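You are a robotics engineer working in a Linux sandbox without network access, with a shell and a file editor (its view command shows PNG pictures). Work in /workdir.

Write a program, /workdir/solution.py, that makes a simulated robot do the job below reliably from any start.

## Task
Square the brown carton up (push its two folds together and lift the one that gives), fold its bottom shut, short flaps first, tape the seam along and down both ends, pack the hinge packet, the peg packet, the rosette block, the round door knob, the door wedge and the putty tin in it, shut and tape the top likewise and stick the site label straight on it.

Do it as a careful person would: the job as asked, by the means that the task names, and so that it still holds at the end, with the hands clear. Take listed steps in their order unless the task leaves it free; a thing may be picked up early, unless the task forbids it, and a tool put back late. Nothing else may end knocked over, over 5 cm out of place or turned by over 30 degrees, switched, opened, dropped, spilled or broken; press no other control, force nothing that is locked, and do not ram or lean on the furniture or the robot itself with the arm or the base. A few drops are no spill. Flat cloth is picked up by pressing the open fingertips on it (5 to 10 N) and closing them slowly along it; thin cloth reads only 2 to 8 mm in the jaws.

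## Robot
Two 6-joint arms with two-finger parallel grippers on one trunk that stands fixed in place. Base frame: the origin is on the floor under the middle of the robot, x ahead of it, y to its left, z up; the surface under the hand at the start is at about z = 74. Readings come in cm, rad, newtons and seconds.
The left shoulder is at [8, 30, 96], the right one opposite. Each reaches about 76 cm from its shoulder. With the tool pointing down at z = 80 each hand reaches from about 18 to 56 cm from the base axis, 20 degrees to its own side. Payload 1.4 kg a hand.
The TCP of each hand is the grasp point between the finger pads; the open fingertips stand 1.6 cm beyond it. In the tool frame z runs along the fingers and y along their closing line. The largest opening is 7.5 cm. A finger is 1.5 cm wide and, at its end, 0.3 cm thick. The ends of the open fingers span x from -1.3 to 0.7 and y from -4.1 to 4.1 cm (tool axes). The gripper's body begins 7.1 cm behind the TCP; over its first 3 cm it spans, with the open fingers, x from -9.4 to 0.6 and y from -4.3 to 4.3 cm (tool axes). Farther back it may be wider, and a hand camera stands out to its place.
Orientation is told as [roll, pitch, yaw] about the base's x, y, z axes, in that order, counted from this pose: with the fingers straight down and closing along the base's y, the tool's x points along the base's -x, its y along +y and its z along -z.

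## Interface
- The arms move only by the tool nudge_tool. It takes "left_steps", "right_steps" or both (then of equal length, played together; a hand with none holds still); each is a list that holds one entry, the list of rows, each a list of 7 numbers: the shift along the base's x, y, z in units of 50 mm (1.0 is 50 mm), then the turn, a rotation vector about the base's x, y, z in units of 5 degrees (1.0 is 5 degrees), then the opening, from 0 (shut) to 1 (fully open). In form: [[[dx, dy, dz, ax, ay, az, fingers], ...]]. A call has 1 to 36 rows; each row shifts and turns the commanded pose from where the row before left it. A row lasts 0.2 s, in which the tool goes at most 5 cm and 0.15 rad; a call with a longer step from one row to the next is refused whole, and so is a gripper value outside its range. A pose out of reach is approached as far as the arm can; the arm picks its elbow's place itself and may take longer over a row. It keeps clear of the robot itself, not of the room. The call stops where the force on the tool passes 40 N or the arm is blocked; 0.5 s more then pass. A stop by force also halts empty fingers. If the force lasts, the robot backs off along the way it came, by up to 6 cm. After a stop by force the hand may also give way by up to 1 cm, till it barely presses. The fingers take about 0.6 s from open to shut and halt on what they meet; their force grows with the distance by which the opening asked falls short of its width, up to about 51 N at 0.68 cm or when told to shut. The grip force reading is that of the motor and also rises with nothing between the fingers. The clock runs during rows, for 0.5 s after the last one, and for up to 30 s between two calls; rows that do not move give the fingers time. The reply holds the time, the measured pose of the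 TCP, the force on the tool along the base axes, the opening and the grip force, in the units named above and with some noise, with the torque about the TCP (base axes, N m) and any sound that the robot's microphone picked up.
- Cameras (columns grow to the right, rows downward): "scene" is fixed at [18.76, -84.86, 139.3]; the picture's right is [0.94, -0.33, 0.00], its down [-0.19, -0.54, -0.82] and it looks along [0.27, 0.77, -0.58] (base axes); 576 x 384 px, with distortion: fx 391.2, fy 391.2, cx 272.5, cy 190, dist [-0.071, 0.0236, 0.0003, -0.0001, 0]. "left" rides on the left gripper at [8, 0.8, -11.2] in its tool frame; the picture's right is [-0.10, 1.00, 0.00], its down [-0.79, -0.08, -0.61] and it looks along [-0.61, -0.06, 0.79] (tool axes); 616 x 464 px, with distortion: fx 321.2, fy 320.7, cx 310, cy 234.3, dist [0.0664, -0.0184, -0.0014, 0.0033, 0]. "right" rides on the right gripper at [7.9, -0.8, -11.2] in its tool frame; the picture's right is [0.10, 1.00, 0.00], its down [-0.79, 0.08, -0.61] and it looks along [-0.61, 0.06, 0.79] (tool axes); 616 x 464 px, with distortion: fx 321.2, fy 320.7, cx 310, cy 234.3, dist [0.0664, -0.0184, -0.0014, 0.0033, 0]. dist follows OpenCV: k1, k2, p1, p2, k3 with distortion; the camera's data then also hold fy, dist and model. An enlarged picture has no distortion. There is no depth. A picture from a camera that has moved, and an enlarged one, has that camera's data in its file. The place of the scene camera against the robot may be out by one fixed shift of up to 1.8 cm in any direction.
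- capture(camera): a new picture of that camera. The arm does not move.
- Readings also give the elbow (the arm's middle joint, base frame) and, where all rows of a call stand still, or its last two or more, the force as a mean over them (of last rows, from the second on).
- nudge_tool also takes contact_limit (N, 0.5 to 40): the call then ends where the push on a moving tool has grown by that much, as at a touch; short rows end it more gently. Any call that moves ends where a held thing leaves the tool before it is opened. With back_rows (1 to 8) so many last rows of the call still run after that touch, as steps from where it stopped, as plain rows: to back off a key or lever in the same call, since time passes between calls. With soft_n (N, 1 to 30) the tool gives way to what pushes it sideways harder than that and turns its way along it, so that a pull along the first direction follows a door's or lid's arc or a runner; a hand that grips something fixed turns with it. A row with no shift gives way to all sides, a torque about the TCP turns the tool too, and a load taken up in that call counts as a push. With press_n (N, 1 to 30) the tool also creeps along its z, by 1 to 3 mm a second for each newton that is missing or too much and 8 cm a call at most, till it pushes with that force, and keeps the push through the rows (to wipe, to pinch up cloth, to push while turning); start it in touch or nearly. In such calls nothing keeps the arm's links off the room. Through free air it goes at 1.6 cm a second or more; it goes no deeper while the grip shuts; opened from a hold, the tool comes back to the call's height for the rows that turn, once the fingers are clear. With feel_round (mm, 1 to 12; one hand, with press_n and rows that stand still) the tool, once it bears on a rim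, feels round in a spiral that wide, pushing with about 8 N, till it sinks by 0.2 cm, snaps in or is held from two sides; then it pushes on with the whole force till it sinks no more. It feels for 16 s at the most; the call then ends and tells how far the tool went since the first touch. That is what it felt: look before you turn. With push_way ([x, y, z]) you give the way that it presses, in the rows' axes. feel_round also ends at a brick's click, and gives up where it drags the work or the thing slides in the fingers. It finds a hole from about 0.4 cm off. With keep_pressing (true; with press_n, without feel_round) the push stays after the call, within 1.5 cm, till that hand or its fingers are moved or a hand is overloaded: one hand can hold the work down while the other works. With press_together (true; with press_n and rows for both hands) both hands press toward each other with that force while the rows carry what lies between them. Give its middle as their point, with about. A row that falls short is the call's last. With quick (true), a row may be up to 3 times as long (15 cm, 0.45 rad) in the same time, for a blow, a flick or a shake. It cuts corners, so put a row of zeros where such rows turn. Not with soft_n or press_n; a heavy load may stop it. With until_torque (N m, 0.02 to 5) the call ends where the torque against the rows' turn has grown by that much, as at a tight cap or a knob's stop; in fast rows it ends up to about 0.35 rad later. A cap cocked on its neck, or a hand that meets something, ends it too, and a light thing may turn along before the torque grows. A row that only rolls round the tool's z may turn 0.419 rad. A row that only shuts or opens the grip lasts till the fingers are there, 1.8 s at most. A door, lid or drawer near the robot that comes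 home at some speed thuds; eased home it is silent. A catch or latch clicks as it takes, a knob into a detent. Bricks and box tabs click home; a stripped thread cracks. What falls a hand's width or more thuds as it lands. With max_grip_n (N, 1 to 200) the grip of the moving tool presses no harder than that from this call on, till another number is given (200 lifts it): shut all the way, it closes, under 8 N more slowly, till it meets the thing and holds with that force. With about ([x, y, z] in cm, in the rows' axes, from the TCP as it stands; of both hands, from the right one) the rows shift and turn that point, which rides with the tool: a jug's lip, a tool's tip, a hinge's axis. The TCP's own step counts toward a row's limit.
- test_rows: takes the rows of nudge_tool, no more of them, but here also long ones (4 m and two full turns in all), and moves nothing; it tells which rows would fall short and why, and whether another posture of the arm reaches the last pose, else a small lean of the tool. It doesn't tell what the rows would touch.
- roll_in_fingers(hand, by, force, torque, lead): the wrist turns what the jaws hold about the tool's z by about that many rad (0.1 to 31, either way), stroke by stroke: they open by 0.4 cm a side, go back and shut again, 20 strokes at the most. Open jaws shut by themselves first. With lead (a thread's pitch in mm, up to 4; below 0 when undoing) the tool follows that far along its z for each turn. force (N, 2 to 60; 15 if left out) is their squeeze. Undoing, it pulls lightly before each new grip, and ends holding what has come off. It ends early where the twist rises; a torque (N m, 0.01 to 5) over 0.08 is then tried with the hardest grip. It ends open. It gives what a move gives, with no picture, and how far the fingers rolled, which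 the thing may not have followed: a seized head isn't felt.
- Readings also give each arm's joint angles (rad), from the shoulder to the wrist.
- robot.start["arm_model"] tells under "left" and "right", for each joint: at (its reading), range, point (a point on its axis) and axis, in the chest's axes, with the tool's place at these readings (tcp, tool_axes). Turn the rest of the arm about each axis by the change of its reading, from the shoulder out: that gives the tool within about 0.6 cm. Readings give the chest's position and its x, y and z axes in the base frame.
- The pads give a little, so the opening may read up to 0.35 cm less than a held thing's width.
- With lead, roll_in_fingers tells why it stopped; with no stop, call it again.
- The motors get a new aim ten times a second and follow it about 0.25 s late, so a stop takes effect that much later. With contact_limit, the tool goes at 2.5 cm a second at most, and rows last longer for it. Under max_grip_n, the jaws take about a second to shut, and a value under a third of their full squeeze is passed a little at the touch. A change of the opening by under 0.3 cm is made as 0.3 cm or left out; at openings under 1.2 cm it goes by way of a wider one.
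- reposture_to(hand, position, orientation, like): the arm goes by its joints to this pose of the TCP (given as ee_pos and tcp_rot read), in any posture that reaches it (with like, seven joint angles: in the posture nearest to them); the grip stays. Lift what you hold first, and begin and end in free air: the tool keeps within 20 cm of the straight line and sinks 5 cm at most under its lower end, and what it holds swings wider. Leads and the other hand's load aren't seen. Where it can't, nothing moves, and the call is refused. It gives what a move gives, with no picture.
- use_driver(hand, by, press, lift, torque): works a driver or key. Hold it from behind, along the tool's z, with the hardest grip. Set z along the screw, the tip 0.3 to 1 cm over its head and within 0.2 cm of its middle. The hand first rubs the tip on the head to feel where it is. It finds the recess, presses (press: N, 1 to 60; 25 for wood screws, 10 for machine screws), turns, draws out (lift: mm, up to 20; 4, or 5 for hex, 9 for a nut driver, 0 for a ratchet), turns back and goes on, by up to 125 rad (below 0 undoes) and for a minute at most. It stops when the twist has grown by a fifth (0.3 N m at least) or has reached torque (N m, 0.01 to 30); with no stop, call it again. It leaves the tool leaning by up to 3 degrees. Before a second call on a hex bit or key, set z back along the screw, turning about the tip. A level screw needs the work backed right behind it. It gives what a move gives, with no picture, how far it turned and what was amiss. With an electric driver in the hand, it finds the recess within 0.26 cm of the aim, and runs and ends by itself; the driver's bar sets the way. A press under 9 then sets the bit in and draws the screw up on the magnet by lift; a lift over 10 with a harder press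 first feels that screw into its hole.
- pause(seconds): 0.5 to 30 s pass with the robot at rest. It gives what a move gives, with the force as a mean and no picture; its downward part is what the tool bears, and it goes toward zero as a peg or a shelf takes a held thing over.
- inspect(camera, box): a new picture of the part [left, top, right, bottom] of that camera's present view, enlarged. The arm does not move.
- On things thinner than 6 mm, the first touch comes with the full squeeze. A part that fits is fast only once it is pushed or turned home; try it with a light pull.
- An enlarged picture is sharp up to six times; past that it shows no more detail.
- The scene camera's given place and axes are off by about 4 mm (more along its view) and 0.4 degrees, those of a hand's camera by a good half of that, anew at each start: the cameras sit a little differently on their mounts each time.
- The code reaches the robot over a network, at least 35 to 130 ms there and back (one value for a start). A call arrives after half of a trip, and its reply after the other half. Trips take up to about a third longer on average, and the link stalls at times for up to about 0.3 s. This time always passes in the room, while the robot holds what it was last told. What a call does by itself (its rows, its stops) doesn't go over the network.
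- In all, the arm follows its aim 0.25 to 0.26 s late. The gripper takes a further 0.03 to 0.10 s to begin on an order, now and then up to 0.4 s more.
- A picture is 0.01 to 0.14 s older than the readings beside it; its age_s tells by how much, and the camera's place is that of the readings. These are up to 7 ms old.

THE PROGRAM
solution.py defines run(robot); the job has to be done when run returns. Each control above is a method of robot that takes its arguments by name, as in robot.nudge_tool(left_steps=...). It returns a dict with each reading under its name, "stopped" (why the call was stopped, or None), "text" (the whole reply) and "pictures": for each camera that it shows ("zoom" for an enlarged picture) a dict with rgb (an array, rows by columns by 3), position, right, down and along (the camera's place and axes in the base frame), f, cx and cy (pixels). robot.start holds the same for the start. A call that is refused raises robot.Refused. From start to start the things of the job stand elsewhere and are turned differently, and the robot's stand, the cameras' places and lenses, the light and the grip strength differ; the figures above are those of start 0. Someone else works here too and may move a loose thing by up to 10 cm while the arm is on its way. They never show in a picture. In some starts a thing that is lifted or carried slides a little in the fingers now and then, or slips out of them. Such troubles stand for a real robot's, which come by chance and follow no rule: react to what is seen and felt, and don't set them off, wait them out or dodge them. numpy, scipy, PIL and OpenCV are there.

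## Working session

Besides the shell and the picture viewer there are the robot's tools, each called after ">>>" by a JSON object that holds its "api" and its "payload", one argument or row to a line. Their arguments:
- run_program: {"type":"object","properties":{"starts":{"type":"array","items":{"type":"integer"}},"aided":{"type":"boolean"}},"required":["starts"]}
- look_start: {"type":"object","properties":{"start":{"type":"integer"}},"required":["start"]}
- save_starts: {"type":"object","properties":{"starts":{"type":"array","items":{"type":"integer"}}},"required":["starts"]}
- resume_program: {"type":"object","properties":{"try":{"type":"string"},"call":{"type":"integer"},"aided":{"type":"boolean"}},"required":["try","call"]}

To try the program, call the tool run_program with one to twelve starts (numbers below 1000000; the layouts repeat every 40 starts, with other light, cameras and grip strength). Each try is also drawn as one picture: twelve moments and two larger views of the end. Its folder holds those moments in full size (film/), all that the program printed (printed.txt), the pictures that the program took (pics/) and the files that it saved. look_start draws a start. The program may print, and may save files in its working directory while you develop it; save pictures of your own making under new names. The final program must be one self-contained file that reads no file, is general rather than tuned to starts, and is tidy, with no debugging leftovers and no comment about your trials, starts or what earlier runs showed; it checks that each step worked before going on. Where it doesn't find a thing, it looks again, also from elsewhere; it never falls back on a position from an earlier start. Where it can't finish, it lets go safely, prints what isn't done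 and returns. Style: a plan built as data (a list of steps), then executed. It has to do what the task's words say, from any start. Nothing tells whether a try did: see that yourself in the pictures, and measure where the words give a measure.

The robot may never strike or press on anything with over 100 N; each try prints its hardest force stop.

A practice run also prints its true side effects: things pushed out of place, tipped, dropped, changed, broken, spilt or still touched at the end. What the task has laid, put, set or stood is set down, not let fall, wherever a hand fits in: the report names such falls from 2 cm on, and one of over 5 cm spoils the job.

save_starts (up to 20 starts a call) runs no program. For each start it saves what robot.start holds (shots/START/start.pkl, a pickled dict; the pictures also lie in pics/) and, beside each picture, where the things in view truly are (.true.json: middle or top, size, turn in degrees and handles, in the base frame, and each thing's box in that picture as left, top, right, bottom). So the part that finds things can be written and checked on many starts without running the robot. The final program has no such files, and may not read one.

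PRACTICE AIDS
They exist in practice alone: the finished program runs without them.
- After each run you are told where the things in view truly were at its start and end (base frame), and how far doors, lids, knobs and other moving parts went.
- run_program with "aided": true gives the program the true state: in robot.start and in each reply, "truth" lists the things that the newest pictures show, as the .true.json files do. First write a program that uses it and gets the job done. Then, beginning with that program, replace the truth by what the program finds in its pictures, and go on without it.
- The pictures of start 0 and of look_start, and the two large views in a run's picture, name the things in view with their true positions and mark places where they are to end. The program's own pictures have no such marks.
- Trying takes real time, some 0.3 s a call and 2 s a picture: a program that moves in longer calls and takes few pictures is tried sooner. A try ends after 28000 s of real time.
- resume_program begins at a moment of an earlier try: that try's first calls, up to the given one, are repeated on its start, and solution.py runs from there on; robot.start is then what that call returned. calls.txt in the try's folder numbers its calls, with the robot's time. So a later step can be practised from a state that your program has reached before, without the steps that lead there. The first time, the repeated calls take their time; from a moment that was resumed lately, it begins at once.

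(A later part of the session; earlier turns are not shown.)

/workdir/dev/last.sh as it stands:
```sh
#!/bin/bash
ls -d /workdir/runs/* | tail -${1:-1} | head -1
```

```bash
cd /workdir && ls dev runs | head -100
```

```text
dev:
dry.py
dv.py
e1.py
e10.py
e11.py
e2.py
e3.py
e4.py
e5.py
e6.py
e7.py
e8.py
e9.py
l.sh
last.sh
lib.py
mk.sh
r.py
s1.py
s2.py
sq.py
sq2.py
tn.py
v.sh

runs:
002_start1
003_start0
004_start0
005_start0
006_start0
007_start0
008_start0
009_start0
010_start0
010_start1
011_start0
012_start0
013_start0
014_start0
015_start0
016_start0
017_start0
018_start0
019_start0
020_start0
021_start0
022_start0
023_start0
024_start0
025_start0
026_start0
027_start0
028_start0
029_start0
030_start0
031_start0
032_start0
033_start0
034_start0
035_start0
036_start0
037_start0
```

```bash
cd /workdir && cat dev/lib.py
```

```text
import time
DRY = globals().get("DRY", False)
import builtins
LOG = open('log.txt', 'w')
REC = open('rec.txt', 'w')
def print(*a):
    builtins.print(*a, file=LOG, flush=True)
import numpy as np
import cv2
from scipy.spatial.transform import Rotation as Rot
np.set_printoptions(precision=2, suppress=True, linewidth=160)

TABLE = 74.0
WORST = []
HANDS = ('left', 'right')
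DOWN = np.diag([-1.0, 1.0, -1.0])
X, Y, Z = np.eye(3)


def vec(*a):
    return np.array(a, float)


def unit(v):
    v = np.asarray(v, float)
    return v / np.linalg.norm(v)


def turn(axis, deg):
    return Rot.from_rotvec(unit(axis) * np.radians(deg)).as_matrix()


def rpy(roll=0.0, pitch=0.0, yaw=0.0):
    return Rot.from_euler('xyz', [roll, pitch, yaw], degrees=True).as_matrix() @ DOWN


def frame(z, y):
    z = unit(z)
    x = unit(np.cross(y, z))
    return np.column_stack([x, np.cross(z, x), z])


def rotvec(R):
    return Rot.from_matrix(R).as_rotvec()


LIMITS = np.array([[-2.58, 3.01], [-1.53, 2.05], [0.04, 3.05], [-1.535, 1.535], [0.04, 3.10], [-2.055, 2.055]])


def joints(hand, p, R):
    """Joint angles for a tool pose and their least distance from a limit (rad; below 0: out of reach)."""
    s = 1.0 if hand == 'left' else -1.0
    w = p - R @ vec(4.4, 0, 16.63) - vec(6, 30 * s, 96)
    az = np.arctan2(w[1], w[0])
    L = turn(Z, -np.degrees(az)) @ R
    side = np.arcsin(np.clip(L[1, 2], -1, 1))
    pitch = np.arctan2(-L[2, 2], L[0, 2])
    if pitch < -2.0:
        pitch += 2 * np.pi
    M = (turn(Y, np.degrees(pitch) - 90) @ turn(X, np.degrees(side))).T @ L @ DOWN
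    roll = np.arctan2(M[1, 0], M[0, 0])
    r, h = np.hypot(w[0], w[1]) - 2 - 7.4 * np.cos(pitch), w[2] + 7.4 * np.sin(pitch)
    d, a, b = np.hypot(r, h), 26.4, np.hypot(24.5, 6.0)
    bend = np.arccos(np.clip((d * d - a * a - b * b) / (2 * a * b), -1, 1))
    q2 = np.arctan2(r, h) - np.arctan2(b * np.sin(bend), a + b * np.cos(bend))
    q3 = bend + np.arctan2(6.0, 24.5)
    q = vec(-s * az, q2, q3, pitch - q2 - q3 + np.pi / 2, np.pi / 2 + s * side, s * roll)
    margin = min(np.min(q - LIMITS[:, 0]), np.min(LIMITS[:, 1] - q), (a + b - d) / 5.0)
    return q, margin


STIFF = vec(80, 80, 80, 40, 10, 10)
SLACK = vec(0.007, 0.020, 0.017, 0.017, 0.013, 0.013)


class Bot:
    def __init__(self, robot):
        self.robot = robot
        self.truth = {}
        self.take(robot.start)
        self.cmd, self.aim, self.way, self.bias, self.push = {}, {}, {}, {}, {}
        self.point = {h: vec(0, 0, 1.2) for h in HANDS}
        self.load = {h: (0.0, np.zeros(3)) for h in HANDS}
        for h in HANDS:
            self.resync(h)
        self.grip = {h: min(1.0, self.r[h + '_opening'] / 7.5) for h in HANDS}
        self.memo = {}
        self.snaps = {}
        if self.r['t'] > 0.2:
            import glob, pickle
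            found = [(abs(t - self.r['t']) + sum(np.linalg.norm(v['at'][h] - self.pose(h)[0]) for h in HANDS), -i, t, f)
                     for i, f in enumerate(sorted(glob.glob('/workdir/runs/*/state.pkl'))[-40:]) for t, v in pickle.load(open(f, 'rb')).items() if isinstance(v, dict) and 'at' in v]
            gap, _, t, f = min(found)
            print('resumed', f, t, round(gap, 2))
            self.__dict__.update(pickle.load(open(f, 'rb'))[t])

    def snap(self):
        import copy, pickle
        self.at = {h: self.pose(h)[0] for h in HANDS}
        self.snaps[self.r['t']] = copy.deepcopy({k: v for k, v in self.__dict__.items() if k not in ('robot', 'r', 'snaps')})
        pickle.dump(self.snaps, open('state.pkl', 'wb'))

    def resync(self, h):
        self.cmd[h] = self.aim[h] = self.pose(h)
        self.way[h], self.bias[h], self.push[h] = np.zeros(6), np.zeros(6), np.zeros(3)

    def take(self, reply):
        if 'left_ee_pos' in reply:
            self.r = reply
            odd = [l for l in reply['text'].split('\n') if l and not l.startswith(('t:', 'left_', 'right_', 'chest', 'stops so far', 'left joints allow', 'right joints allow'))]
            if odd:
                print('   !!', ' | '.join(odd)[:300], '|| stopped:', reply['stopped'])
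        if reply.get('truth'):
            self.truth.update({t['name']: t for t in reply['truth']})
        return reply

    def pose(self, h):
        return np.array(self.r[h + '_ee_pos']), Rot.from_euler('xyz', self.r[h + '_tcp_rot']).as_matrix() @ DOWN

    def force(self, h):
        return np.array(self.r[h + '_contact_force'])

    def send(self, goals, **opt):
        """Plays rows of (position, rotation, opening) for each hand; False if they were cut short."""
        rows = {h: [] for h in goals}
        last = {h: self.cmd[h] for h in goals}
        for k in range(len(next(iter(goals.values())))):
            d = {h: (g[k][0] - last[h][0], rotvec(g[k][1] @ last[h][1].T)) for h, g in goals.items()}
            n = max(int(max(np.linalg.norm(a) / 4.9, np.linalg.norm(b) / 0.147)) + 1 for a, b in d.values())
            for h, g in goals.items():
                rows[h] += [[float(v) for v in (*(d[h][0] / n / 5), *(np.degrees(d[h][1]) / n / 5), g[k][2])]] * n
                last[h] = g[k][:2]
        total = len(next(iter(rows.values())))
        size = int(np.ceil(total / np.ceil(total / 36)))
        for i in range(0, total, size):
            r = self.take(self.robot.nudge_tool(**{h + '_steps': [rr[i:i + size]] for h, rr in rows.items()}, **opt))
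            for h in goals:
                self.grip[h] = rows[h][i:i + size][-1][6]
            if r['stopped'] or 'out of reach' in r['text']:
                for h in goals:
                    self.resync(h)
                return False
        self.cmd.update(last)
        self.snap()
        for h in goals:
            builtins.print(h, *joints(h, *self.cmd[h])[0].round(4), *self.r[h + '_joint angles'], *self.force(h), *self.r[h + '_moment'], *self.way[h].round(2), file=REC, flush=True)
        return True

    def command(self, h, q, push=None):
        p, R, P, A = chain(h, q)
        lever = lambda point: np.cross(A, (p + R @ point - P) / 100)
        load = (lever(self.point[h]) @ (self.push[h] if push is None else push) + lever(self.load[h][1])[:, 2] * self.load[h][0]) / STIFF
        return chain(h, q + SLACK * self.way[h] + self.bias[h] + load)[:2]

    def move(self, left=None, right=None, step=3.0, turn_step=0.11, rest=0, settle=0, **opt):
        """Straight legs through waypoints (position, rotation, opening, push); None keeps a value."""
        ways = {h: w for h, w in (('left', left), ('right', right)) if w is not None}
        goals = {h: [] for h in ways}
        now = {h: (*self.aim[h], self.grip[h], self.push[h]) for h in ways}
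        q = {h: joints(h, *self.aim[h])[0] for h in ways}
        for k in range(max(len(w) for w in ways.values())):
            to = {h: [old if k >= len(w) or i >= len(w[k]) or w[k][i] is None else w[k][i] for i, old in enumerate(now[h])]
                  for h, w in ways.items()}
            d = {h: (to[h][0] - now[h][0], rotvec(to[h][1] @ now[h][1].T)) for h in ways}
            n = max(int(max(np.linalg.norm(a) / step, np.linalg.norm(b) / turn_step) - 1e-6) + 1 for a, b in d.values())
            n = max(n, *(int(np.linalg.norm(to[h][3] - now[h][3]) / 2.5) + 1 for h in ways))
            for h in ways:
                for i in range(1, n + 1):
                    p, R = now[h][0] + d[h][0] * i / n, Rot.from_rotvec(d[h][1] * i / n).as_matrix() @ now[h][1]
                    q2, margin = joints(h, p, R)
                    if DRY:
                        P = chain(h, q2)[2][3:5]
                        gap = np.linalg.norm(np.maximum(P[:, [0, 2]] - [14, 89], 0), axis=1).min()
                        WORST.append((round(float(margin), 2), round(float(gap), 1), h, p.round(1), q2.round(2)))
                    elif margin < 0:
                        raise RuntimeError(f'margin {h} {margin:.2f} {p} {q2}')
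                    self.way[h] = np.clip(self.way[h] + (q2 - q[h]) / 0.002, -1, 1)
                    q[h] = q2
                    goals[h].append((*self.command(h, q2, now[h][3] + (to[h][3] - now[h][3]) * i / n), to[h][2]))
            now = to
        for h in ways:
            goals[h] += [goals[h][-1]] * rest
            self.aim[h], self.push[h] = (np.asarray(now[h][0], float), now[h][1]), now[h][3]
        ok = self.send(goals, **opt)
        assert ok or opt.get('contact_limit'), self.r['stopped']
        for _ in range(settle if ok else 0):
            if not self.settle(list(ways)):
                break
        return ok

    def settle(self, hands, tol=0.12):
        goals = {}
        for h in hands:
            p, R = self.pose(h)
            if np.linalg.norm(p - self.aim[h][0]) < tol and np.linalg.norm(rotvec(R @ self.aim[h][1].T)) < 0.02:
                continue
            q = joints(h, *self.aim[h])[0]
            want = q - joints(h, p, R)[0]
            act = np.abs(want) > 0.0015
            self.bias[h] = self.bias[h] + act * want * np.where(want * self.way[h] > 0, 0.9, 0.4)
            self.way[h] = np.where(act, np.sign(want), self.way[h])
            goals[h] = [(*self.command(h, q), self.grip[h])] * 2
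        return bool(goals) and self.send(goals)

    def go(self, h, *way, **opt):
        return self.move(**{h: list(way)}, **opt)

    def look(self, cam):
        return self.take(self.robot.capture(camera=cam))['pictures'][cam]

    def zoom(self, cam, box):
        return self.take(self.robot.inspect(camera=cam, box=[int(v) for v in box]))['pictures']['zoom']

    def show(self, tag='', hands=HANDS):
        for h in hands:
            p, R = self.pose(h)
            print(f"[{tag}] t={self.r['t']:.1f} {h[0]} p={p} dp={p - self.aim[h][0]} dR={np.degrees(rotvec(R @ self.aim[h][1].T)).round(1)} F={self.force(h)} "
                  f"op={self.r[h + '_opening']} gf={self.r[h + '_gripper_force']} {self.r['stopped'] or ''}")


def cam_pose(target, direction, dist, up_yaw=0.0):
    """Tool pose at which the hand camera looks at target along direction from dist."""
    a = unit(direction)
    right = unit(np.cross(Z, a)) if abs(a[2]) < 0.98 else turn(Z, up_yaw) @ Y
    C = np.column_stack([right, np.cross(a, right), a])
    T = np.column_stack([vec(0, 1, 0), vec(-0.79, 0, -0.613), vec(-0.613, 0, 0.79)])
    R = Rot.from_matrix(C @ T.T).as_matrix()
    return np.asarray(target, float) - a * dist - R @ vec(8, 0, -11.2), R


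def project(pic, pts):
    d = np.asarray(pts, float) - np.asarray(pic['position'])
    depth = d @ np.asarray(pic['along'])
    depth = np.where(depth > 0.5, depth, np.nan)
    x, y = d @ np.asarray(pic['right']) / depth, d @ np.asarray(pic['down']) / depth
    if pic.get('dist') is not None:
        k1, k2, p1, p2, k3 = pic['dist']
        r = x * x + y * y
        r = np.where(r < 2.0, r, np.nan)
        g = 1 + r * (k1 + r * (k2 + r * k3))
        x, y = x * g + 2 * p1 * x * y + p2 * (r + 2 * x * x), y * g + p1 * (r + 2 * y * y) + 2 * p2 * x * y
    return np.stack([pic['f'] * x + pic['cx'], pic.get('fy', pic['f']) * y + pic['cy']], -1)


def rays(pic, px):
    px = np.asarray(px, float)
    K = np.array([[pic['f'], 0, pic['cx']], [0, pic.get('fy', pic['f']), pic['cy']], [0, 0, 1.0]])
    n = cv2.undistortPoints(px.reshape(-1, 1, 2), K, np.asarray(pic.get('dist', np.zeros(5)), float)).reshape(px.shape)
    return n[..., :1] * np.asarray(pic['right']) + n[..., 1:] * np.asarray(pic['down']) + np.asarray(pic['along'])


def on_level(pic, px, z):
    d, o = rays(pic, px), np.asarray(pic['position'])
    return o + d * (z - o[2]) / d[..., 2:]


def unwarp(pic, origin, du, dv, nu, nv, img=None):
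    u, v = np.meshgrid(np.arange(nu), np.arange(nv))
    px = np.nan_to_num(project(pic, origin + u[..., None] * du + v[..., None] * dv), nan=-9).astype(np.float32)
    return cv2.remap(pic['rgb'] if img is None else img, px[..., 0], px[..., 1], cv2.INTER_LINEAR)


def carton_state(b, tag='', cams=('scene',)):
    b.truth = {}
    for c in cams:
        b.look(c)
    T = b.truth
    c = T.get('brown carton')
    s = f"<{tag}> " + (f"c={c['centre']} yaw={c['yaw']} tilt={c['tilt']} sz={c['size']} " if c else '')
    c = T.get('brown carton inside')
    s += f"in={c['top']},{c['yaw']} " if c else ''
    s += ' '.join(''.join(w[0] for w in n.split()[2:]) + f"={t['now']:.1f}" for n, t in sorted(T.items()) if 'now' in t)
    print(s)


def chain(hand, q):
    """Tool pose, and each joint's point and axis, at the joint angles q."""
    s = 1.0 if hand == 'left' else -1.0
    axes = [-s * Z, Y, Y, Y, s * X, s * Z]
    links = [vec(6, 30 * s, 96), vec(2, 0, 0), vec(0, 0, 26.4), vec(24.5, 0, 6.0), vec(0, 0, -7.4), vec(0, 0, 0)]
    p, R, P, A = np.zeros(3), np.eye(3), [], []
    for link, axis, angle in zip(links, axes, q - vec(0, 0, 1, 1, 1, 0) * np.pi / 2):
        p = p + R @ link
        P.append(p)
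        A.append(R @ axis)
        R = R @ Rot.from_rotvec(axis * angle).as_matrix()
    R = R @ DOWN
    return p + R @ vec(4.4, 0, 16.63), R, np.array(P), np.array(A)


def tip(p, R):
    return np.asarray(p, float) - R[:, 2] * 1.6


def tipof(b, h, side=0.0):
    p, R = b.pose(h)
    return p + 1.6 * R[:, 2] + side * R[:, 1]


def flat_frame(b):
    b.look('scene')
    c = b.truth['brown carton']
    a = np.radians(c['yaw'])
    return vec(*c['centre'][:2], TABLE), vec(np.cos(a), np.sin(a), 0), vec(-np.sin(a), np.cos(a), 0), c['yaw'] + 90


def theta(b):
    b.look('scene')
    T = b.truth
    return 180 - T['brown carton back wall']['now']


ROLLER = vec(14.15, -5.05, 0)


def gun_frame(T, phi):
    s, c = np.sin(np.radians(phi)), np.cos(np.radians(phi))
    u, v = -Z * c + T * s, -Z * s - T * c
    return np.column_stack([u, v, np.cross(u, v)])


def watch(target, direction, dist):
    """Tool pose whose camera sees target in the free half of the picture."""
    a = unit(direction)
    eye = np.asarray(target, float) - a * dist
    a = turn(np.cross(a, Z), 16) @ a
    return cam_pose(eye, a, 0.0)


def spot(b, cam, point, half=60):
    pic = b.look(cam)
    u, v = np.nan_to_num(project(pic, point), nan=100.0)
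    H, W = pic['rgb'].shape[:2]
    u, v = np.clip(u, half * 4 / 3, W - half * 4 / 3), np.clip(v, half, H - half)
    return b.zoom(cam, [u - half * 4 / 3, v - half, u + half * 4 / 3, v + half])


LEN, WID, HGT, FLAP = 24.0, 17.0, 10.0, 8.4


def true_carton(b, cams=('scene',), say=''):
    """Middle and axes (top, left, back) of the squared carton, from the truth."""
    if DRY:
        return vec(44, -3, 87.6), turn(Y, 90)
    old = b.truth
    b.truth = {}
    for c in cams:
        b.look(c)
    T = b.truth
    b.truth = {**old, **T}
    sk = [t['now'] if 'back' not in n else 180 - t['now'] for n, t in T.items() if n.endswith('wall')]
    b.seen = T
    b.memo['theta'] = np.mean(sk) if sk else b.memo.get('theta', 90.0)
    s = np.radians(90 - b.memo['theta'])
    side = vec(0, -np.sin(s), np.cos(s))
    wall = dict(front=(-side * WID / 2, Z), back=(side * WID / 2, -Z), left=(Y * LEN / 2, -Y), right=(-Y * LEN / 2, Y))
    A, B = [], []
    for n, t in T.items():
        w = n.split()[2:]
        if not n.startswith('brown carton') or w == ['inside']:
            continue
        p, inward = wall[w[0] if w else 'front']
        if len(w) == 3:
            e, a = (X if w[1] == 'top' else -X), np.radians(t['now'])
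            p = p + e * (5.2 if w[0] in ('front', 'back') else 4.85) + 4.2 * (e * np.cos(a) + inward * np.sin(a))
        A.append(p)
        B.append(t['centre'])
    A, B = np.array(A), np.array(B)
    R, res = Rot.align_vectors(B - B.mean(0), A - A.mean(0))
    C = R.as_matrix()
    m = B.mean(0) - C @ A.mean(0)
    if say:
        print(f'<{say}> m={m} top={C[:, 0]} left={C[:, 1]} n={len(A)} res={res:.2f} ' + ' '.join(''.join(w[0] for w in n.split()[2:]) + f"={t['now']:.0f}" for n, t in sorted(T.items()) if 'now' in t))
    return m, C


def finger_edges():
    """Points on the long edges of the shut fingers, in tool axes."""
    h = np.linspace(-1.6, 4.6, 63)
    back = np.interp(h, [-1.6, 0, 2.5, 3.8, 4.6], [-0.6, -2, -4.5, -6.5, -9.4])
    side = 0.3 + 0.305 * (h + 1.6)
    return np.vstack([np.column_stack([x, s * side, -h]) for x in (back, 0.7 - 0.07 * (h + 1.6)) for s in (1, -1)])


def against(edge, way, R, depth):
    """TCP position at which the shut fingers, depth below a level edge, touch it from the side opposite to way."""
    pts = finger_edges() @ R.T
    level = pts[:, 2].min() + depth
    reach = (pts[pts[:, 2] <= level] @ way).max()
    along = np.cross(Z, way)
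    return edge - Z * level - way * reach - along * (1.2 * R[:, 2] @ along)


def true_box(b, cams=('scene',), say=''):
    """Middle, long direction (to the left wall), short direction (to the back wall) of the carton."""
    if DRY:
        return b.memo.get('box', (vec(42, 3, 87.6), turn(Z, 5) @ Y, turn(Z, -14) @ X))
    m, C = true_carton(b, cams)
    sk = np.radians(90 - b.memo['theta'])
    a, s = C[:, 1], C @ vec(0, -np.sin(sk), np.cos(sk))
    if say:
        print(f'<{say}> m={m} a={np.degrees(np.arctan2(a[1], a[0])):.0f}/{a[2]:.2f} s={np.degrees(np.arctan2(s[1], s[0])):.0f}/{s[2]:.2f} th={b.memo["theta"]:.0f} ' + ' '.join(''.join(w[0] for w in n.split()[2:]) + f"={t['now']:.0f}" for n, t in sorted(b.seen.items()) if 'flap' in n))
    return m, a, s


def play(robot, plan, first=0):
    b = Bot(robot)
    if b.r['t'] > 0.2:
        first = b.memo.get("step", first - 1) + 1
    else:
        first = 0
    for k, (step, *args) in list(enumerate(plan))[first:]:
        b.memo['step'] = k
        step(b, *args)
        print(f'== {k} {step.__name__} done at t={b.r["t"]:.1f}')
        if DRY and WORST:
            w, g = min(WORST, key=lambda w: w[0]), min(w[1] for w in WORST)
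            if w[0] < 0.1 or g < 7.5:
                builtins.print(f'{step.__name__}: margin {w[0]} {w[2]} {w[3]} {w[4]} body gap {g}')
            WORST.clear()


def swing(h, start, end, lift=0.0):
    """Waypoints from one pose to another, evenly through the joints."""
    q0, q1 = joints(h, *start)[0], joints(h, *end)[0]
    n = int(np.abs(q1 - q0).max() / 0.12) + 1
    way = [chain(h, q0 + (q1 - q0) * i / n)[:2] for i in range(1, n + 1)]
    return [(p + Z * lift * np.sin(np.pi * (i + 1) / n), R) for i, (p, R) in enumerate(way)]
```

```bash
cd /workdir && cat dev/s1.py dev/s2.py dev/e11.py dev/mk.sh dev/l.sh
```

```text
def square(b):
    c,e,n,yaw=flat_frame(b)
    RL=rpy(-25,0,yaw); RR=rpy(-5,-20,yaw)
    low=lambda: tipof(b,'right')
    pl=c-12.7*e; pr=c+30.0*e-n*0.5
    b.move(left=[(tip(pl+6*Z,RL),RL,0)],right=[(tip(pr+12*Z,RR),RR,0),(tip(pr+6*Z,RR),)])
    b.move(left=[(tip(pl+1.5*Z,RL),)],right=[(tip(pr+1.5*Z,RR),)],step=1.5)
    b.move(left=[(tip(pl-.3*Z,RL),)],right=[(tip(pr-.1*Z,RR),)],step=.4,rest=1)
    zr=low()[2]-TABLE
    pr=pr+Z*(zr+.3)
    b.move(right=[(tip(pr,RR),),(tip(pr-2.5*e,RR),),(None,None,None,-4*e)],step=0.5)
    pr=pr+e*((low()-pr)@e)
    b.move(right=[(tip(pr,RR),None,None,-9*e),(tip(pr+1.8*Z,RR),)],step=0.5)
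    b.move(right=[(None,None,None,-e*28)],left=[(None,None,None,e*22)])
    th=180-b.truth['brown carton back wall']['now']; print('th',round(th,1))
    assert th>4 or DRY
    B=pr-17*e
    def arc(a,R=RR,s=2.5):
        return against(B+17*(e*np.cos(np.radians(a))+Z*np.sin(np.radians(a)))+.7*Z-.5*e,-e,R,s)
    b.move(right=[(arc(12,s=.7),None,None,-14*e),(arc(25,s=1.2),None,None,-7*e),(arc(40,s=2),None,None,-4*e),(arc(60),None,None,-2.5*e),(arc(75),),(arc(88),)],left=[(None,None,None,12*e),(None,None,None,6*e),(None,None,None,3*e)],step=1.5); carton_state(b,'88')
    b.move(right=[(arc(a),None,None,0*e) for a in (70,50,35,22)]+[(arc(22)+2*e,)],step=2); carton_state(b,'22')
    RF=rpy(30,-18,yaw)
    def fork(a,up=0.0,w=5.0):
        E=B+17*(e*np.cos(np.radians(a))+Z*np.sin(np.radians(a)))+(.7+up)*Z-.5*e
        return E-Z*w/2-e*w/2/np.tan(np.radians(max(a,60)))+RF[:,1]*w/2-RF[:,2]*1.6
    b.move(right=[(arc(22)+2*e+5*Z,),(fork(22,4)+3.2*e,RF,5/7.5),(fork(22,0)+3.2*e,)],step=2)
    b.move(right=[(fork(a,0),None,None,-2.5*e-Z*(a>50)*2) for a in (22,40,60,75,90)],step=1.5); carton_state(b,'90')
    B=B+8*e
    b.move(left=[(tip(pl+1.2*Z,RL),None,None,2*e),(tip(pl+8*e+1.2*Z,RL),)],right=[(None,),(fork(90),)],step=1.5); carton_state(b,'shift')
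    b.move(right=[(fork(97),None,None,-1.5*e-6*Z)],step=1); b.show('press',['right']); carton_state(b,'press')
    b.move(left=[(tip(pl+2*Z+4*e,RL),None,None,0*e),(tip(pl+10*Z-3*e,RL),),(vec(33,30,100),rpy())]); carton_state(b,'lfree')
    assert DRY or b.truth['brown carton back wall']['now']<100
    b.move(right=[(fork(a),None,None,-1*e-6*Z) for a in (110,122,135,139)],step=1.5,rest=1); b.show('135',['right']); carton_state(b,'135')
    b.move(right=[(fork(a,.3),None,None,0*e) for a in (125,110,95,80)],step=1.0); carton_state(b,'80')
    b.move(right=[(fork(72,1),),(fork(72,6)+3*e,),(vec(30,-30,100),rpy(),0)],step=2)
    true_box(b,say='rel')


def stand_up(b,to,gam=50,bend=20):
    m,a,s=true_box(b) if not DRY else (vec(44,-5,82.6),Y,Z)
    yaw=np.degrees(np.arctan2(a[1],a[0]))-90
    def tool(rot,yaw):
        F=turn(Z,yaw)@turn(Y,rot)
        return frame(F@vec(np.cos(np.radians(gam)),-np.sin(np.radians(gam)),0),F@Z)
    n=np.cross(a,Z)
    p0=m+s*8.6+4*a-10.9*n; R=tool(bend,yaw)
    b.move(left=[(p0-R[:,2]*7+Z*3,R,0.7),(p0-R[:,2]*5,),(p0,)],step=2.5); b.show('at',['left'])
    b.move(left=[(p0+Z*2.5,None,.45),(p0+Z*4,None,.2),(p0+Z*5.5+n,None,0)],rest=2,step=1); b.show('grip',['left']); true_box(b,say='grip')
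    p1=to+vec(8.6,4,0)
    def at(rot,lift=0):
        f=(rot-bend)/(90-bend); r=np.radians(rot)
        p=p0+n+(p1-p0-n)*f; p[2]=TABLE+24.5*np.sin(r)+15.5*np.cos(r)+lift
        return p,tool(rot,yaw*(1-f))
    b.move(left=[at(30),at(45),at(60),at(75),at(86,1)],step=2); b.show('86',['left']); true_box(b,say='86')
    b.move(left=[at(90,-.5)],step=1); true_box(b,say='down')
    p,R=b.aim['left']
    b.move(left=[(p,R,.8)],rest=3); true_box(b,say='open')
    b.move(left=[(p+vec(-.7,2,5),turn(Y,-20)@R),(p+vec(-10,16,7),turn(Y,-25)@R)],step=1.5); true_box(b,say='rel')


def twist(b,to,yaw):
    m,a,s=true_box(b,say='before')
    sg={'left':1,'right':-1}
    ya=np.degrees(np.arctan2(a[1],a[0]))-90; ys=np.degrees(np.arctan2(s[1],s[0]))
    def at(h,ya,ys,up=0,m=m):
        return m*vec(1,1,0)+turn(Z,ya)@Y*12*sg[h]+Z*(98.3+up),rpy(0,-33,ys)
    def both(f,**o): b.move(**{h:f(h) for h in HANDS},**o)
    both(lambda h:[(at(h,ya,ys,6.5)[0]+Y*sg[h]*8,at(h,ya,ys)[1],1),at(h,ya,ys,6),at(h,ya,ys)],step=2.5); b.show('at'); true_box(b,say='at')
    both(lambda h:[(None,None,0)],rest=2); b.show('grip'); true_box(b,say='grip')
    both(lambda h:[at(h,-15,30,0,to)]); b.show('135'); true_box(b,say='135')
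    both(lambda h:[at(h,yaw,yaw,0,to)]); b.show('90'); true_box(b,say='90')
    b.memo['box']=(to+87.6*Z,turn(Z,yaw)@Y,turn(Z,yaw)@X)
    both(lambda h:[(None,None,.6)],rest=2); true_box(b,say='open')
    both(lambda h:[at(h,yaw,yaw,6,to)]); true_box(b,say='up')


def end_on(out,beta):
    z=-Z*np.cos(np.radians(beta))-out*np.sin(np.radians(beta))
    return frame(z,np.cross(out,Z))


def short_flaps(b):
    m,a,s=true_box(b,say='start')
    assert abs(a@s)<.17 or DRY
    def at(h,psi,r=6.0):
        out=a if h=='left' else -a
        R=end_on(out,np.interp(psi,[0,90,130],[50,45,35]))
        p=m+out*12.2+Z*4.9+r*(Z*np.cos(np.radians(psi))-out*np.sin(np.radians(psi)))
        return tip(p,R),R
    def both(f,**o): b.move(**{h:f(h) for h in HANDS},**o)
    sg={'left':1,'right':-1}
    both(lambda h:[(at(h,0)[0]+a*sg[h]*5+4*Z,at(h,0)[1],1),(at(h,0)[0]+a*sg[h]*2,)]); b.show('pre'); true_box(b,say='pre')
    def force(h,psi):
        return -(a*sg[h]*np.cos(np.radians(psi))+Z*np.sin(np.radians(psi)))*5.5*min(1,psi/45)
    both(lambda h:[(*at(h,psi),None,force(h,psi)) for psi in range(10,151,20)],step=1.5,rest=1); true_box(b,say='over')
    both(lambda h:[(*at(h,p),None,0*Z) for p in (120,100,80,60,30)]+[(at(h,0)[0]+a*sg[h]*8,)],step=1.5); true_box(b,say='rel')
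def long_flaps(b):
    m,a,s=true_box(b,say='start')
    s=np.cross(a,Z)
    sg={'left':1,'right':-1}
    def at(h,psi,r=6.3):
        out=a*sg[h]; side=s*sg[h]; c,sn=np.cos(np.radians(psi)),np.sin(np.radians(psi))
        R=end_on(out,55)
        if h=='right': R=turn(Z,-15)@R
        nrm=side*c+Z*sn
        p=m+side*8.6+Z*5.2+r*(Z*c-side*sn)+nrm*np.interp(psi,[0,30],[1.2 if h=='left' else .6,.3])+out*np.interp(psi,[25,75],[1,4.5])
        return tip(p,R),R,0,-nrm*8*np.clip(psi/45,0,1)
    def both(f,**o): b.move(**{h:f(h) for h in HANDS},**o)
    both(lambda h:[(at(h,0)[0]+a*sg[h]*16+s*sg[h]*1+2*Z,at(h,0)[1],0),(at(h,0)[0]+a*sg[h]*13+s*sg[h]*2.5,),(at(h,0)[0]+s*sg[h]*2,)]); b.show('pre'); true_box(b,say='pre')
    for psi in (20,45,70,90):
        both(lambda h:[at(h,psi-12),at(h,psi)],step=1.5); b.show(str(psi)); m2,a2,s2=true_box(b,say=str(psi))
        assert DRY or a2@a>.95
    R=end_on(a,35); top=m+Z*5.5
    def hold(op,roll,y):
        Q=turn(a,roll)@R
        return tip(top+a*y+s*2.5-s*op/2+Z*op/2*np.sin(np.radians(roll)),Q),Q,op/7.5
    b.move(left=[(*hold(0,0,9),-10*Z)],right=[(None,None,None,-12*Z)],step=1.5); true_box(b,say='slid')
    b.move(left=[hold(op,10,9) for op in (0,1.3,2.6,3.8,5)]+[(*hold(5,0,9),-24*Z)],step=1); b.show('hold'); true_box(b,say='hold')
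    p,R=b.aim['right']
    b.move(right=[(p+Z,None,None,0*Z),(p+4*Z-4*a,),(p+4*Z-18*a-5*s,),(vec(30,-28,100),rpy())]); b.show('alone'); true_box(b,say='alone')


def gun_pose(b):
    if DRY: return b.memo.get('gun',(vec(45.9,-35.3,76.9),turn(Z,5)))
    b.truth.pop('blue tape gun',None)
    for c in ('right','scene'):
        if 'blue tape gun' not in b.truth: b.look(c)
    g=b.truth['blue tape gun']; print('gun',g['centre'],g['yaw'],g['tilt'])
    return vec(*g['centre']),turn(Z,g['yaw'])


def take_gun(b,gR,gp=vec(-6.5,-1.7,-.5)):
    o,G=gun_pose(b)
    p,R=o+G@gp,G@gR
    b.move(right=[(p-R[:,2]*5+4*Z,R,0.7),(p-R[:,2]*4,),(p,)],step=2.5,settle=1)
    b.move(right=[(None,None,0)],rest=4); b.show('gun',['right'])
    o,G=gun_pose(b); p,R=b.pose('right'); gp,gR=G.T@(p-o),G.T@R; print(gp)
    b.load['right']=(5.0,gR.T@(vec(1,0,0)-gp)); b.point['right']=gR.T@(ROLLER-gp)
    b.memo.update(gp=gp,gR=gR)


def regrasp(b):
    take_gun(b,rpy(0,-35,0))
    gp,gR=b.memo['gp'],b.memo['gR']
    p,R=b.aim['right']; G=turn(Z,-55); q=vec(28,-19,p[2])
    b.move(right=[(p+Z*9,),(q+Z*9,G@gR),(q+Z*1.5,)])
    b.move(right=[(q-Z*.3,)],step=.6,rest=1)
    b.load['right']=(0,Z*0)
    b.move(right=[(None,None,.8)],rest=3)
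    b.memo['gun']=(q-G@gp,G)
    b.move(right=[(q+Z*8,),(q+Z*9,rpy(0,0,30)),(q+Z*9,G@rpy(0,0,180))],turn_step=.14)
    take_gun(b,rpy(0,25,180))
    p,R=b.aim['right']
    b.move(right=[(p+Z*14,)])


def gun_at(b,roller,T,phi):
    G=gun_frame(T,phi)
    return roller+G@(b.memo['gp']-ROLLER),G@b.memo['gR']
def overbend(b,top,hold=0):
    m,a,s=true_box(b)
    sg={'left':1,'right':-1}
    def at(h,psi,r=6.3):
        out=a*sg[h]
        R=end_on(out,np.interp(psi,[0,90,130,160],[50,45,35,12]))
        p=m+out*12.1+Z*4.9+r*(Z*np.cos(np.radians(psi))-out*np.sin(np.radians(psi)))
        return tip(p,R),R
    def both(f,**o): b.move(**{h:f(h) for h in HANDS},**o)
    def force(h,psi):
        return -(a*sg[h]*np.cos(np.radians(psi))+Z*np.sin(np.radians(psi)))*5.5
    both(lambda h:[(*at(h,45),1),at(h,70),at(h,90)]+[(*at(h,psi),None,force(h,psi)) for psi in np.linspace(100,top,5)],step=1.5,rest=1+hold); b.show(str(top)); true_box(b,say='over')
    both(lambda h:[(*at(h,p),None,0*Z) for p in (130,110,90,70,45)],step=1.5); true_box(b,say='rel')
def run(robot):
    play(robot,[(square,),(stand_up,vec(42,0,0)),(twist,vec(38.5,0,0),3),(short_flaps,),(overbend,140,25),(overbend,147),(overbend,154),(overbend,162),(overbend,170),(long_flaps,)],2)
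#!/bin/bash
cd /workdir; cat dev/lib.py "$@" > solution.py; python3 -m py_compile solution.py && python3 dev/dry.py
#!/bin/bash
cd /workdir; d=$(dev/last.sh); sed -E 's/ n=[0-9]+ res=[0-9.]+//; s/ [a-z][bt]f=-?0(\.[0-9])?\b//g; s/ sz=\[[^]]*\]//; s/ in=\[[^]]*\],[-0-9.]*//; s/ +/ /g' $d/log.txt | cut -c1-${2:-180} | tail -${1:-60}
```

>>> {"api": "resume_program", "payload": {
  "try": "037_start0",
  "call": 58,
  "aided": true
}}

```text
start 0: the program ran to its end; ended at 155 s after 43 calls; force stops 0; side effects: site carton back bottom is still touched; picture: runs/038_start0/film.png
truly, at the start (base frame, cm): brown carton middle [43.5, 4.0, 74.2], turned -90.0 degrees; hinge packet middle [35.1, 28.1, 75.4], turned -179.0 degrees; brown carton inside top [39.0, 4.0, 82.8], turned -90.0 degrees; peg packet middle [32.9, 41.0, 75.7], turned -21.0 degrees; rosette block middle [62.6, 12.4, 75.2], turned -23.0 degrees; round door knob middle [46.6, 30.4, 75.9], turned 103.0 degrees; door wedge middle [59.4, 23.2, 75.5], turned -88.0 degrees; putty tin middle [63.4, 35.5, 75.7], turned -34.0 degrees; site label middle [42.0, -50.0, 81.5], turned -90.0 degrees; brown carton back bottom flap middle [34.1, -13.0, 75.2], turned to 0.0 degrees (shut 90.0, open 0.0); brown carton front bottom flap middle [34.1, 4.0, 74.2], turned to 0.0 degrees (shut 90.0, open 0.0); brown carton left bottom flap middle [34.5, 7.5, 74.9], turned to 0.0 degrees (shut 90.0, open 0.0); brown carton right bottom flap middle [34.5, -16.5, 74.5], turned to -0.0 degrees (shut 90.0, open 0.0); brown carton back wall middle [43.5, -13.0, 75.2], turned to 178.0 degrees (shut 90.0, open 0.0); brown carton left wall middle [43.5, 7.5, 74.9], turned to 2.0 degrees (shut 90.0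, open 0.0); brown carton right wall middle [43.5, -16.5, 74.5], turned to 2.0 degrees (shut 90.0, open 0.0)
truly, at the end (base frame, cm): brown carton middle [34.4, -7.7, 87.6], turned -10.0 degrees; rosette block middle [62.7, 12.4, 75.2], turned -22.0 degrees; door wedge middle [59.4, 23.2, 75.5], turned -88.0 degrees; putty tin middle [63.4, 35.5, 75.7], turned -34.0 degrees; site label middle [42.0, -50.0, 81.5], turned -90.0 degrees; brown carton back wall middle [38.1, 9.3, 87.6], turned to 92.3 degrees (shut 90.0, open 0.0); brown carton back bottom flap middle [37.6, 6.7, 96.1], turned to 38.1 degrees (shut 90.0, open 0.0); brown carton left bottom flap middle [28.4, 2.0, 91.6], turned to 99.6 degrees (shut 90.0, open 0.0); brown carton left wall middle [24.2, 2.9, 87.6], turned to 87.7 degrees (shut 90.0, open 0.0); brown carton right bottom flap middle [44.1, -0.4, 91.7], turned to 98.1 degrees (shut 90.0, open 0.0); brown carton left top flap middle [24.2, 2.9, 78.7], turned to -0.0 degrees (shut 90.0, open 0.0); brown carton right wall middle [48.2, -1.3, 87.6], turned to 87.7 degrees (shut 90.0, open 0.0); brown carton front bottom flap middle [34.6, -6.9, 96.9], turned to 10.9 degrees (shut 90.0, open 0.0); brown carton right top flap middle [48.2, -1.3, 78.7], turned to 0.1 degrees (shut 90.0, open 0.0); brown carton front top flap middle [34.5, -7.5, 78.3], turned to 2.9 degrees (shut 90.0, open 0.0); blue tape gun middle [45.9, -35.3, 76.9], turned 5.0 degrees
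truly, parts that move: brown carton back bottom flap turns from 90 (shut) to 0 (open) degrees: 0 at the start, -0.5 to 48 on the way, 38.1 at the end; brown carton front bottom flap turns from 90 (shut) to 0 (open) degrees: 0 at the start, 0 to 26.2 on the way, 10.9 at the end; brown carton left bottom flap turns from 90 (shut) to 0 (open) degrees: 0 at the start, -1.4 to 168.5 on the way, 99.6 at the end; brown carton right bottom flap turns from 90 (shut) to 0 (open) degrees: -0 at the start, -1.7 to 165.7 on the way, 98.1 at the end; brown carton back wall turns from 90 (shut) to 0 (open) degrees: 178 at the start, 45.7 to 178 on the way, 92.3 at the end; brown carton left wall turns from 90 (shut) to 0 (open) degrees: 2 at the start, 2 to 134.3 on the way, 87.7 at the end; brown carton right wall turns from 90 (shut) to 0 (open) degrees: 2 at the start, 2 to 134.3 on the way, 87.7 at the end; brown carton left top flap turns from 90 (shut) to 0 (open) degrees: 0 at the start, 0 to 0 on the way, -0 at the end
```

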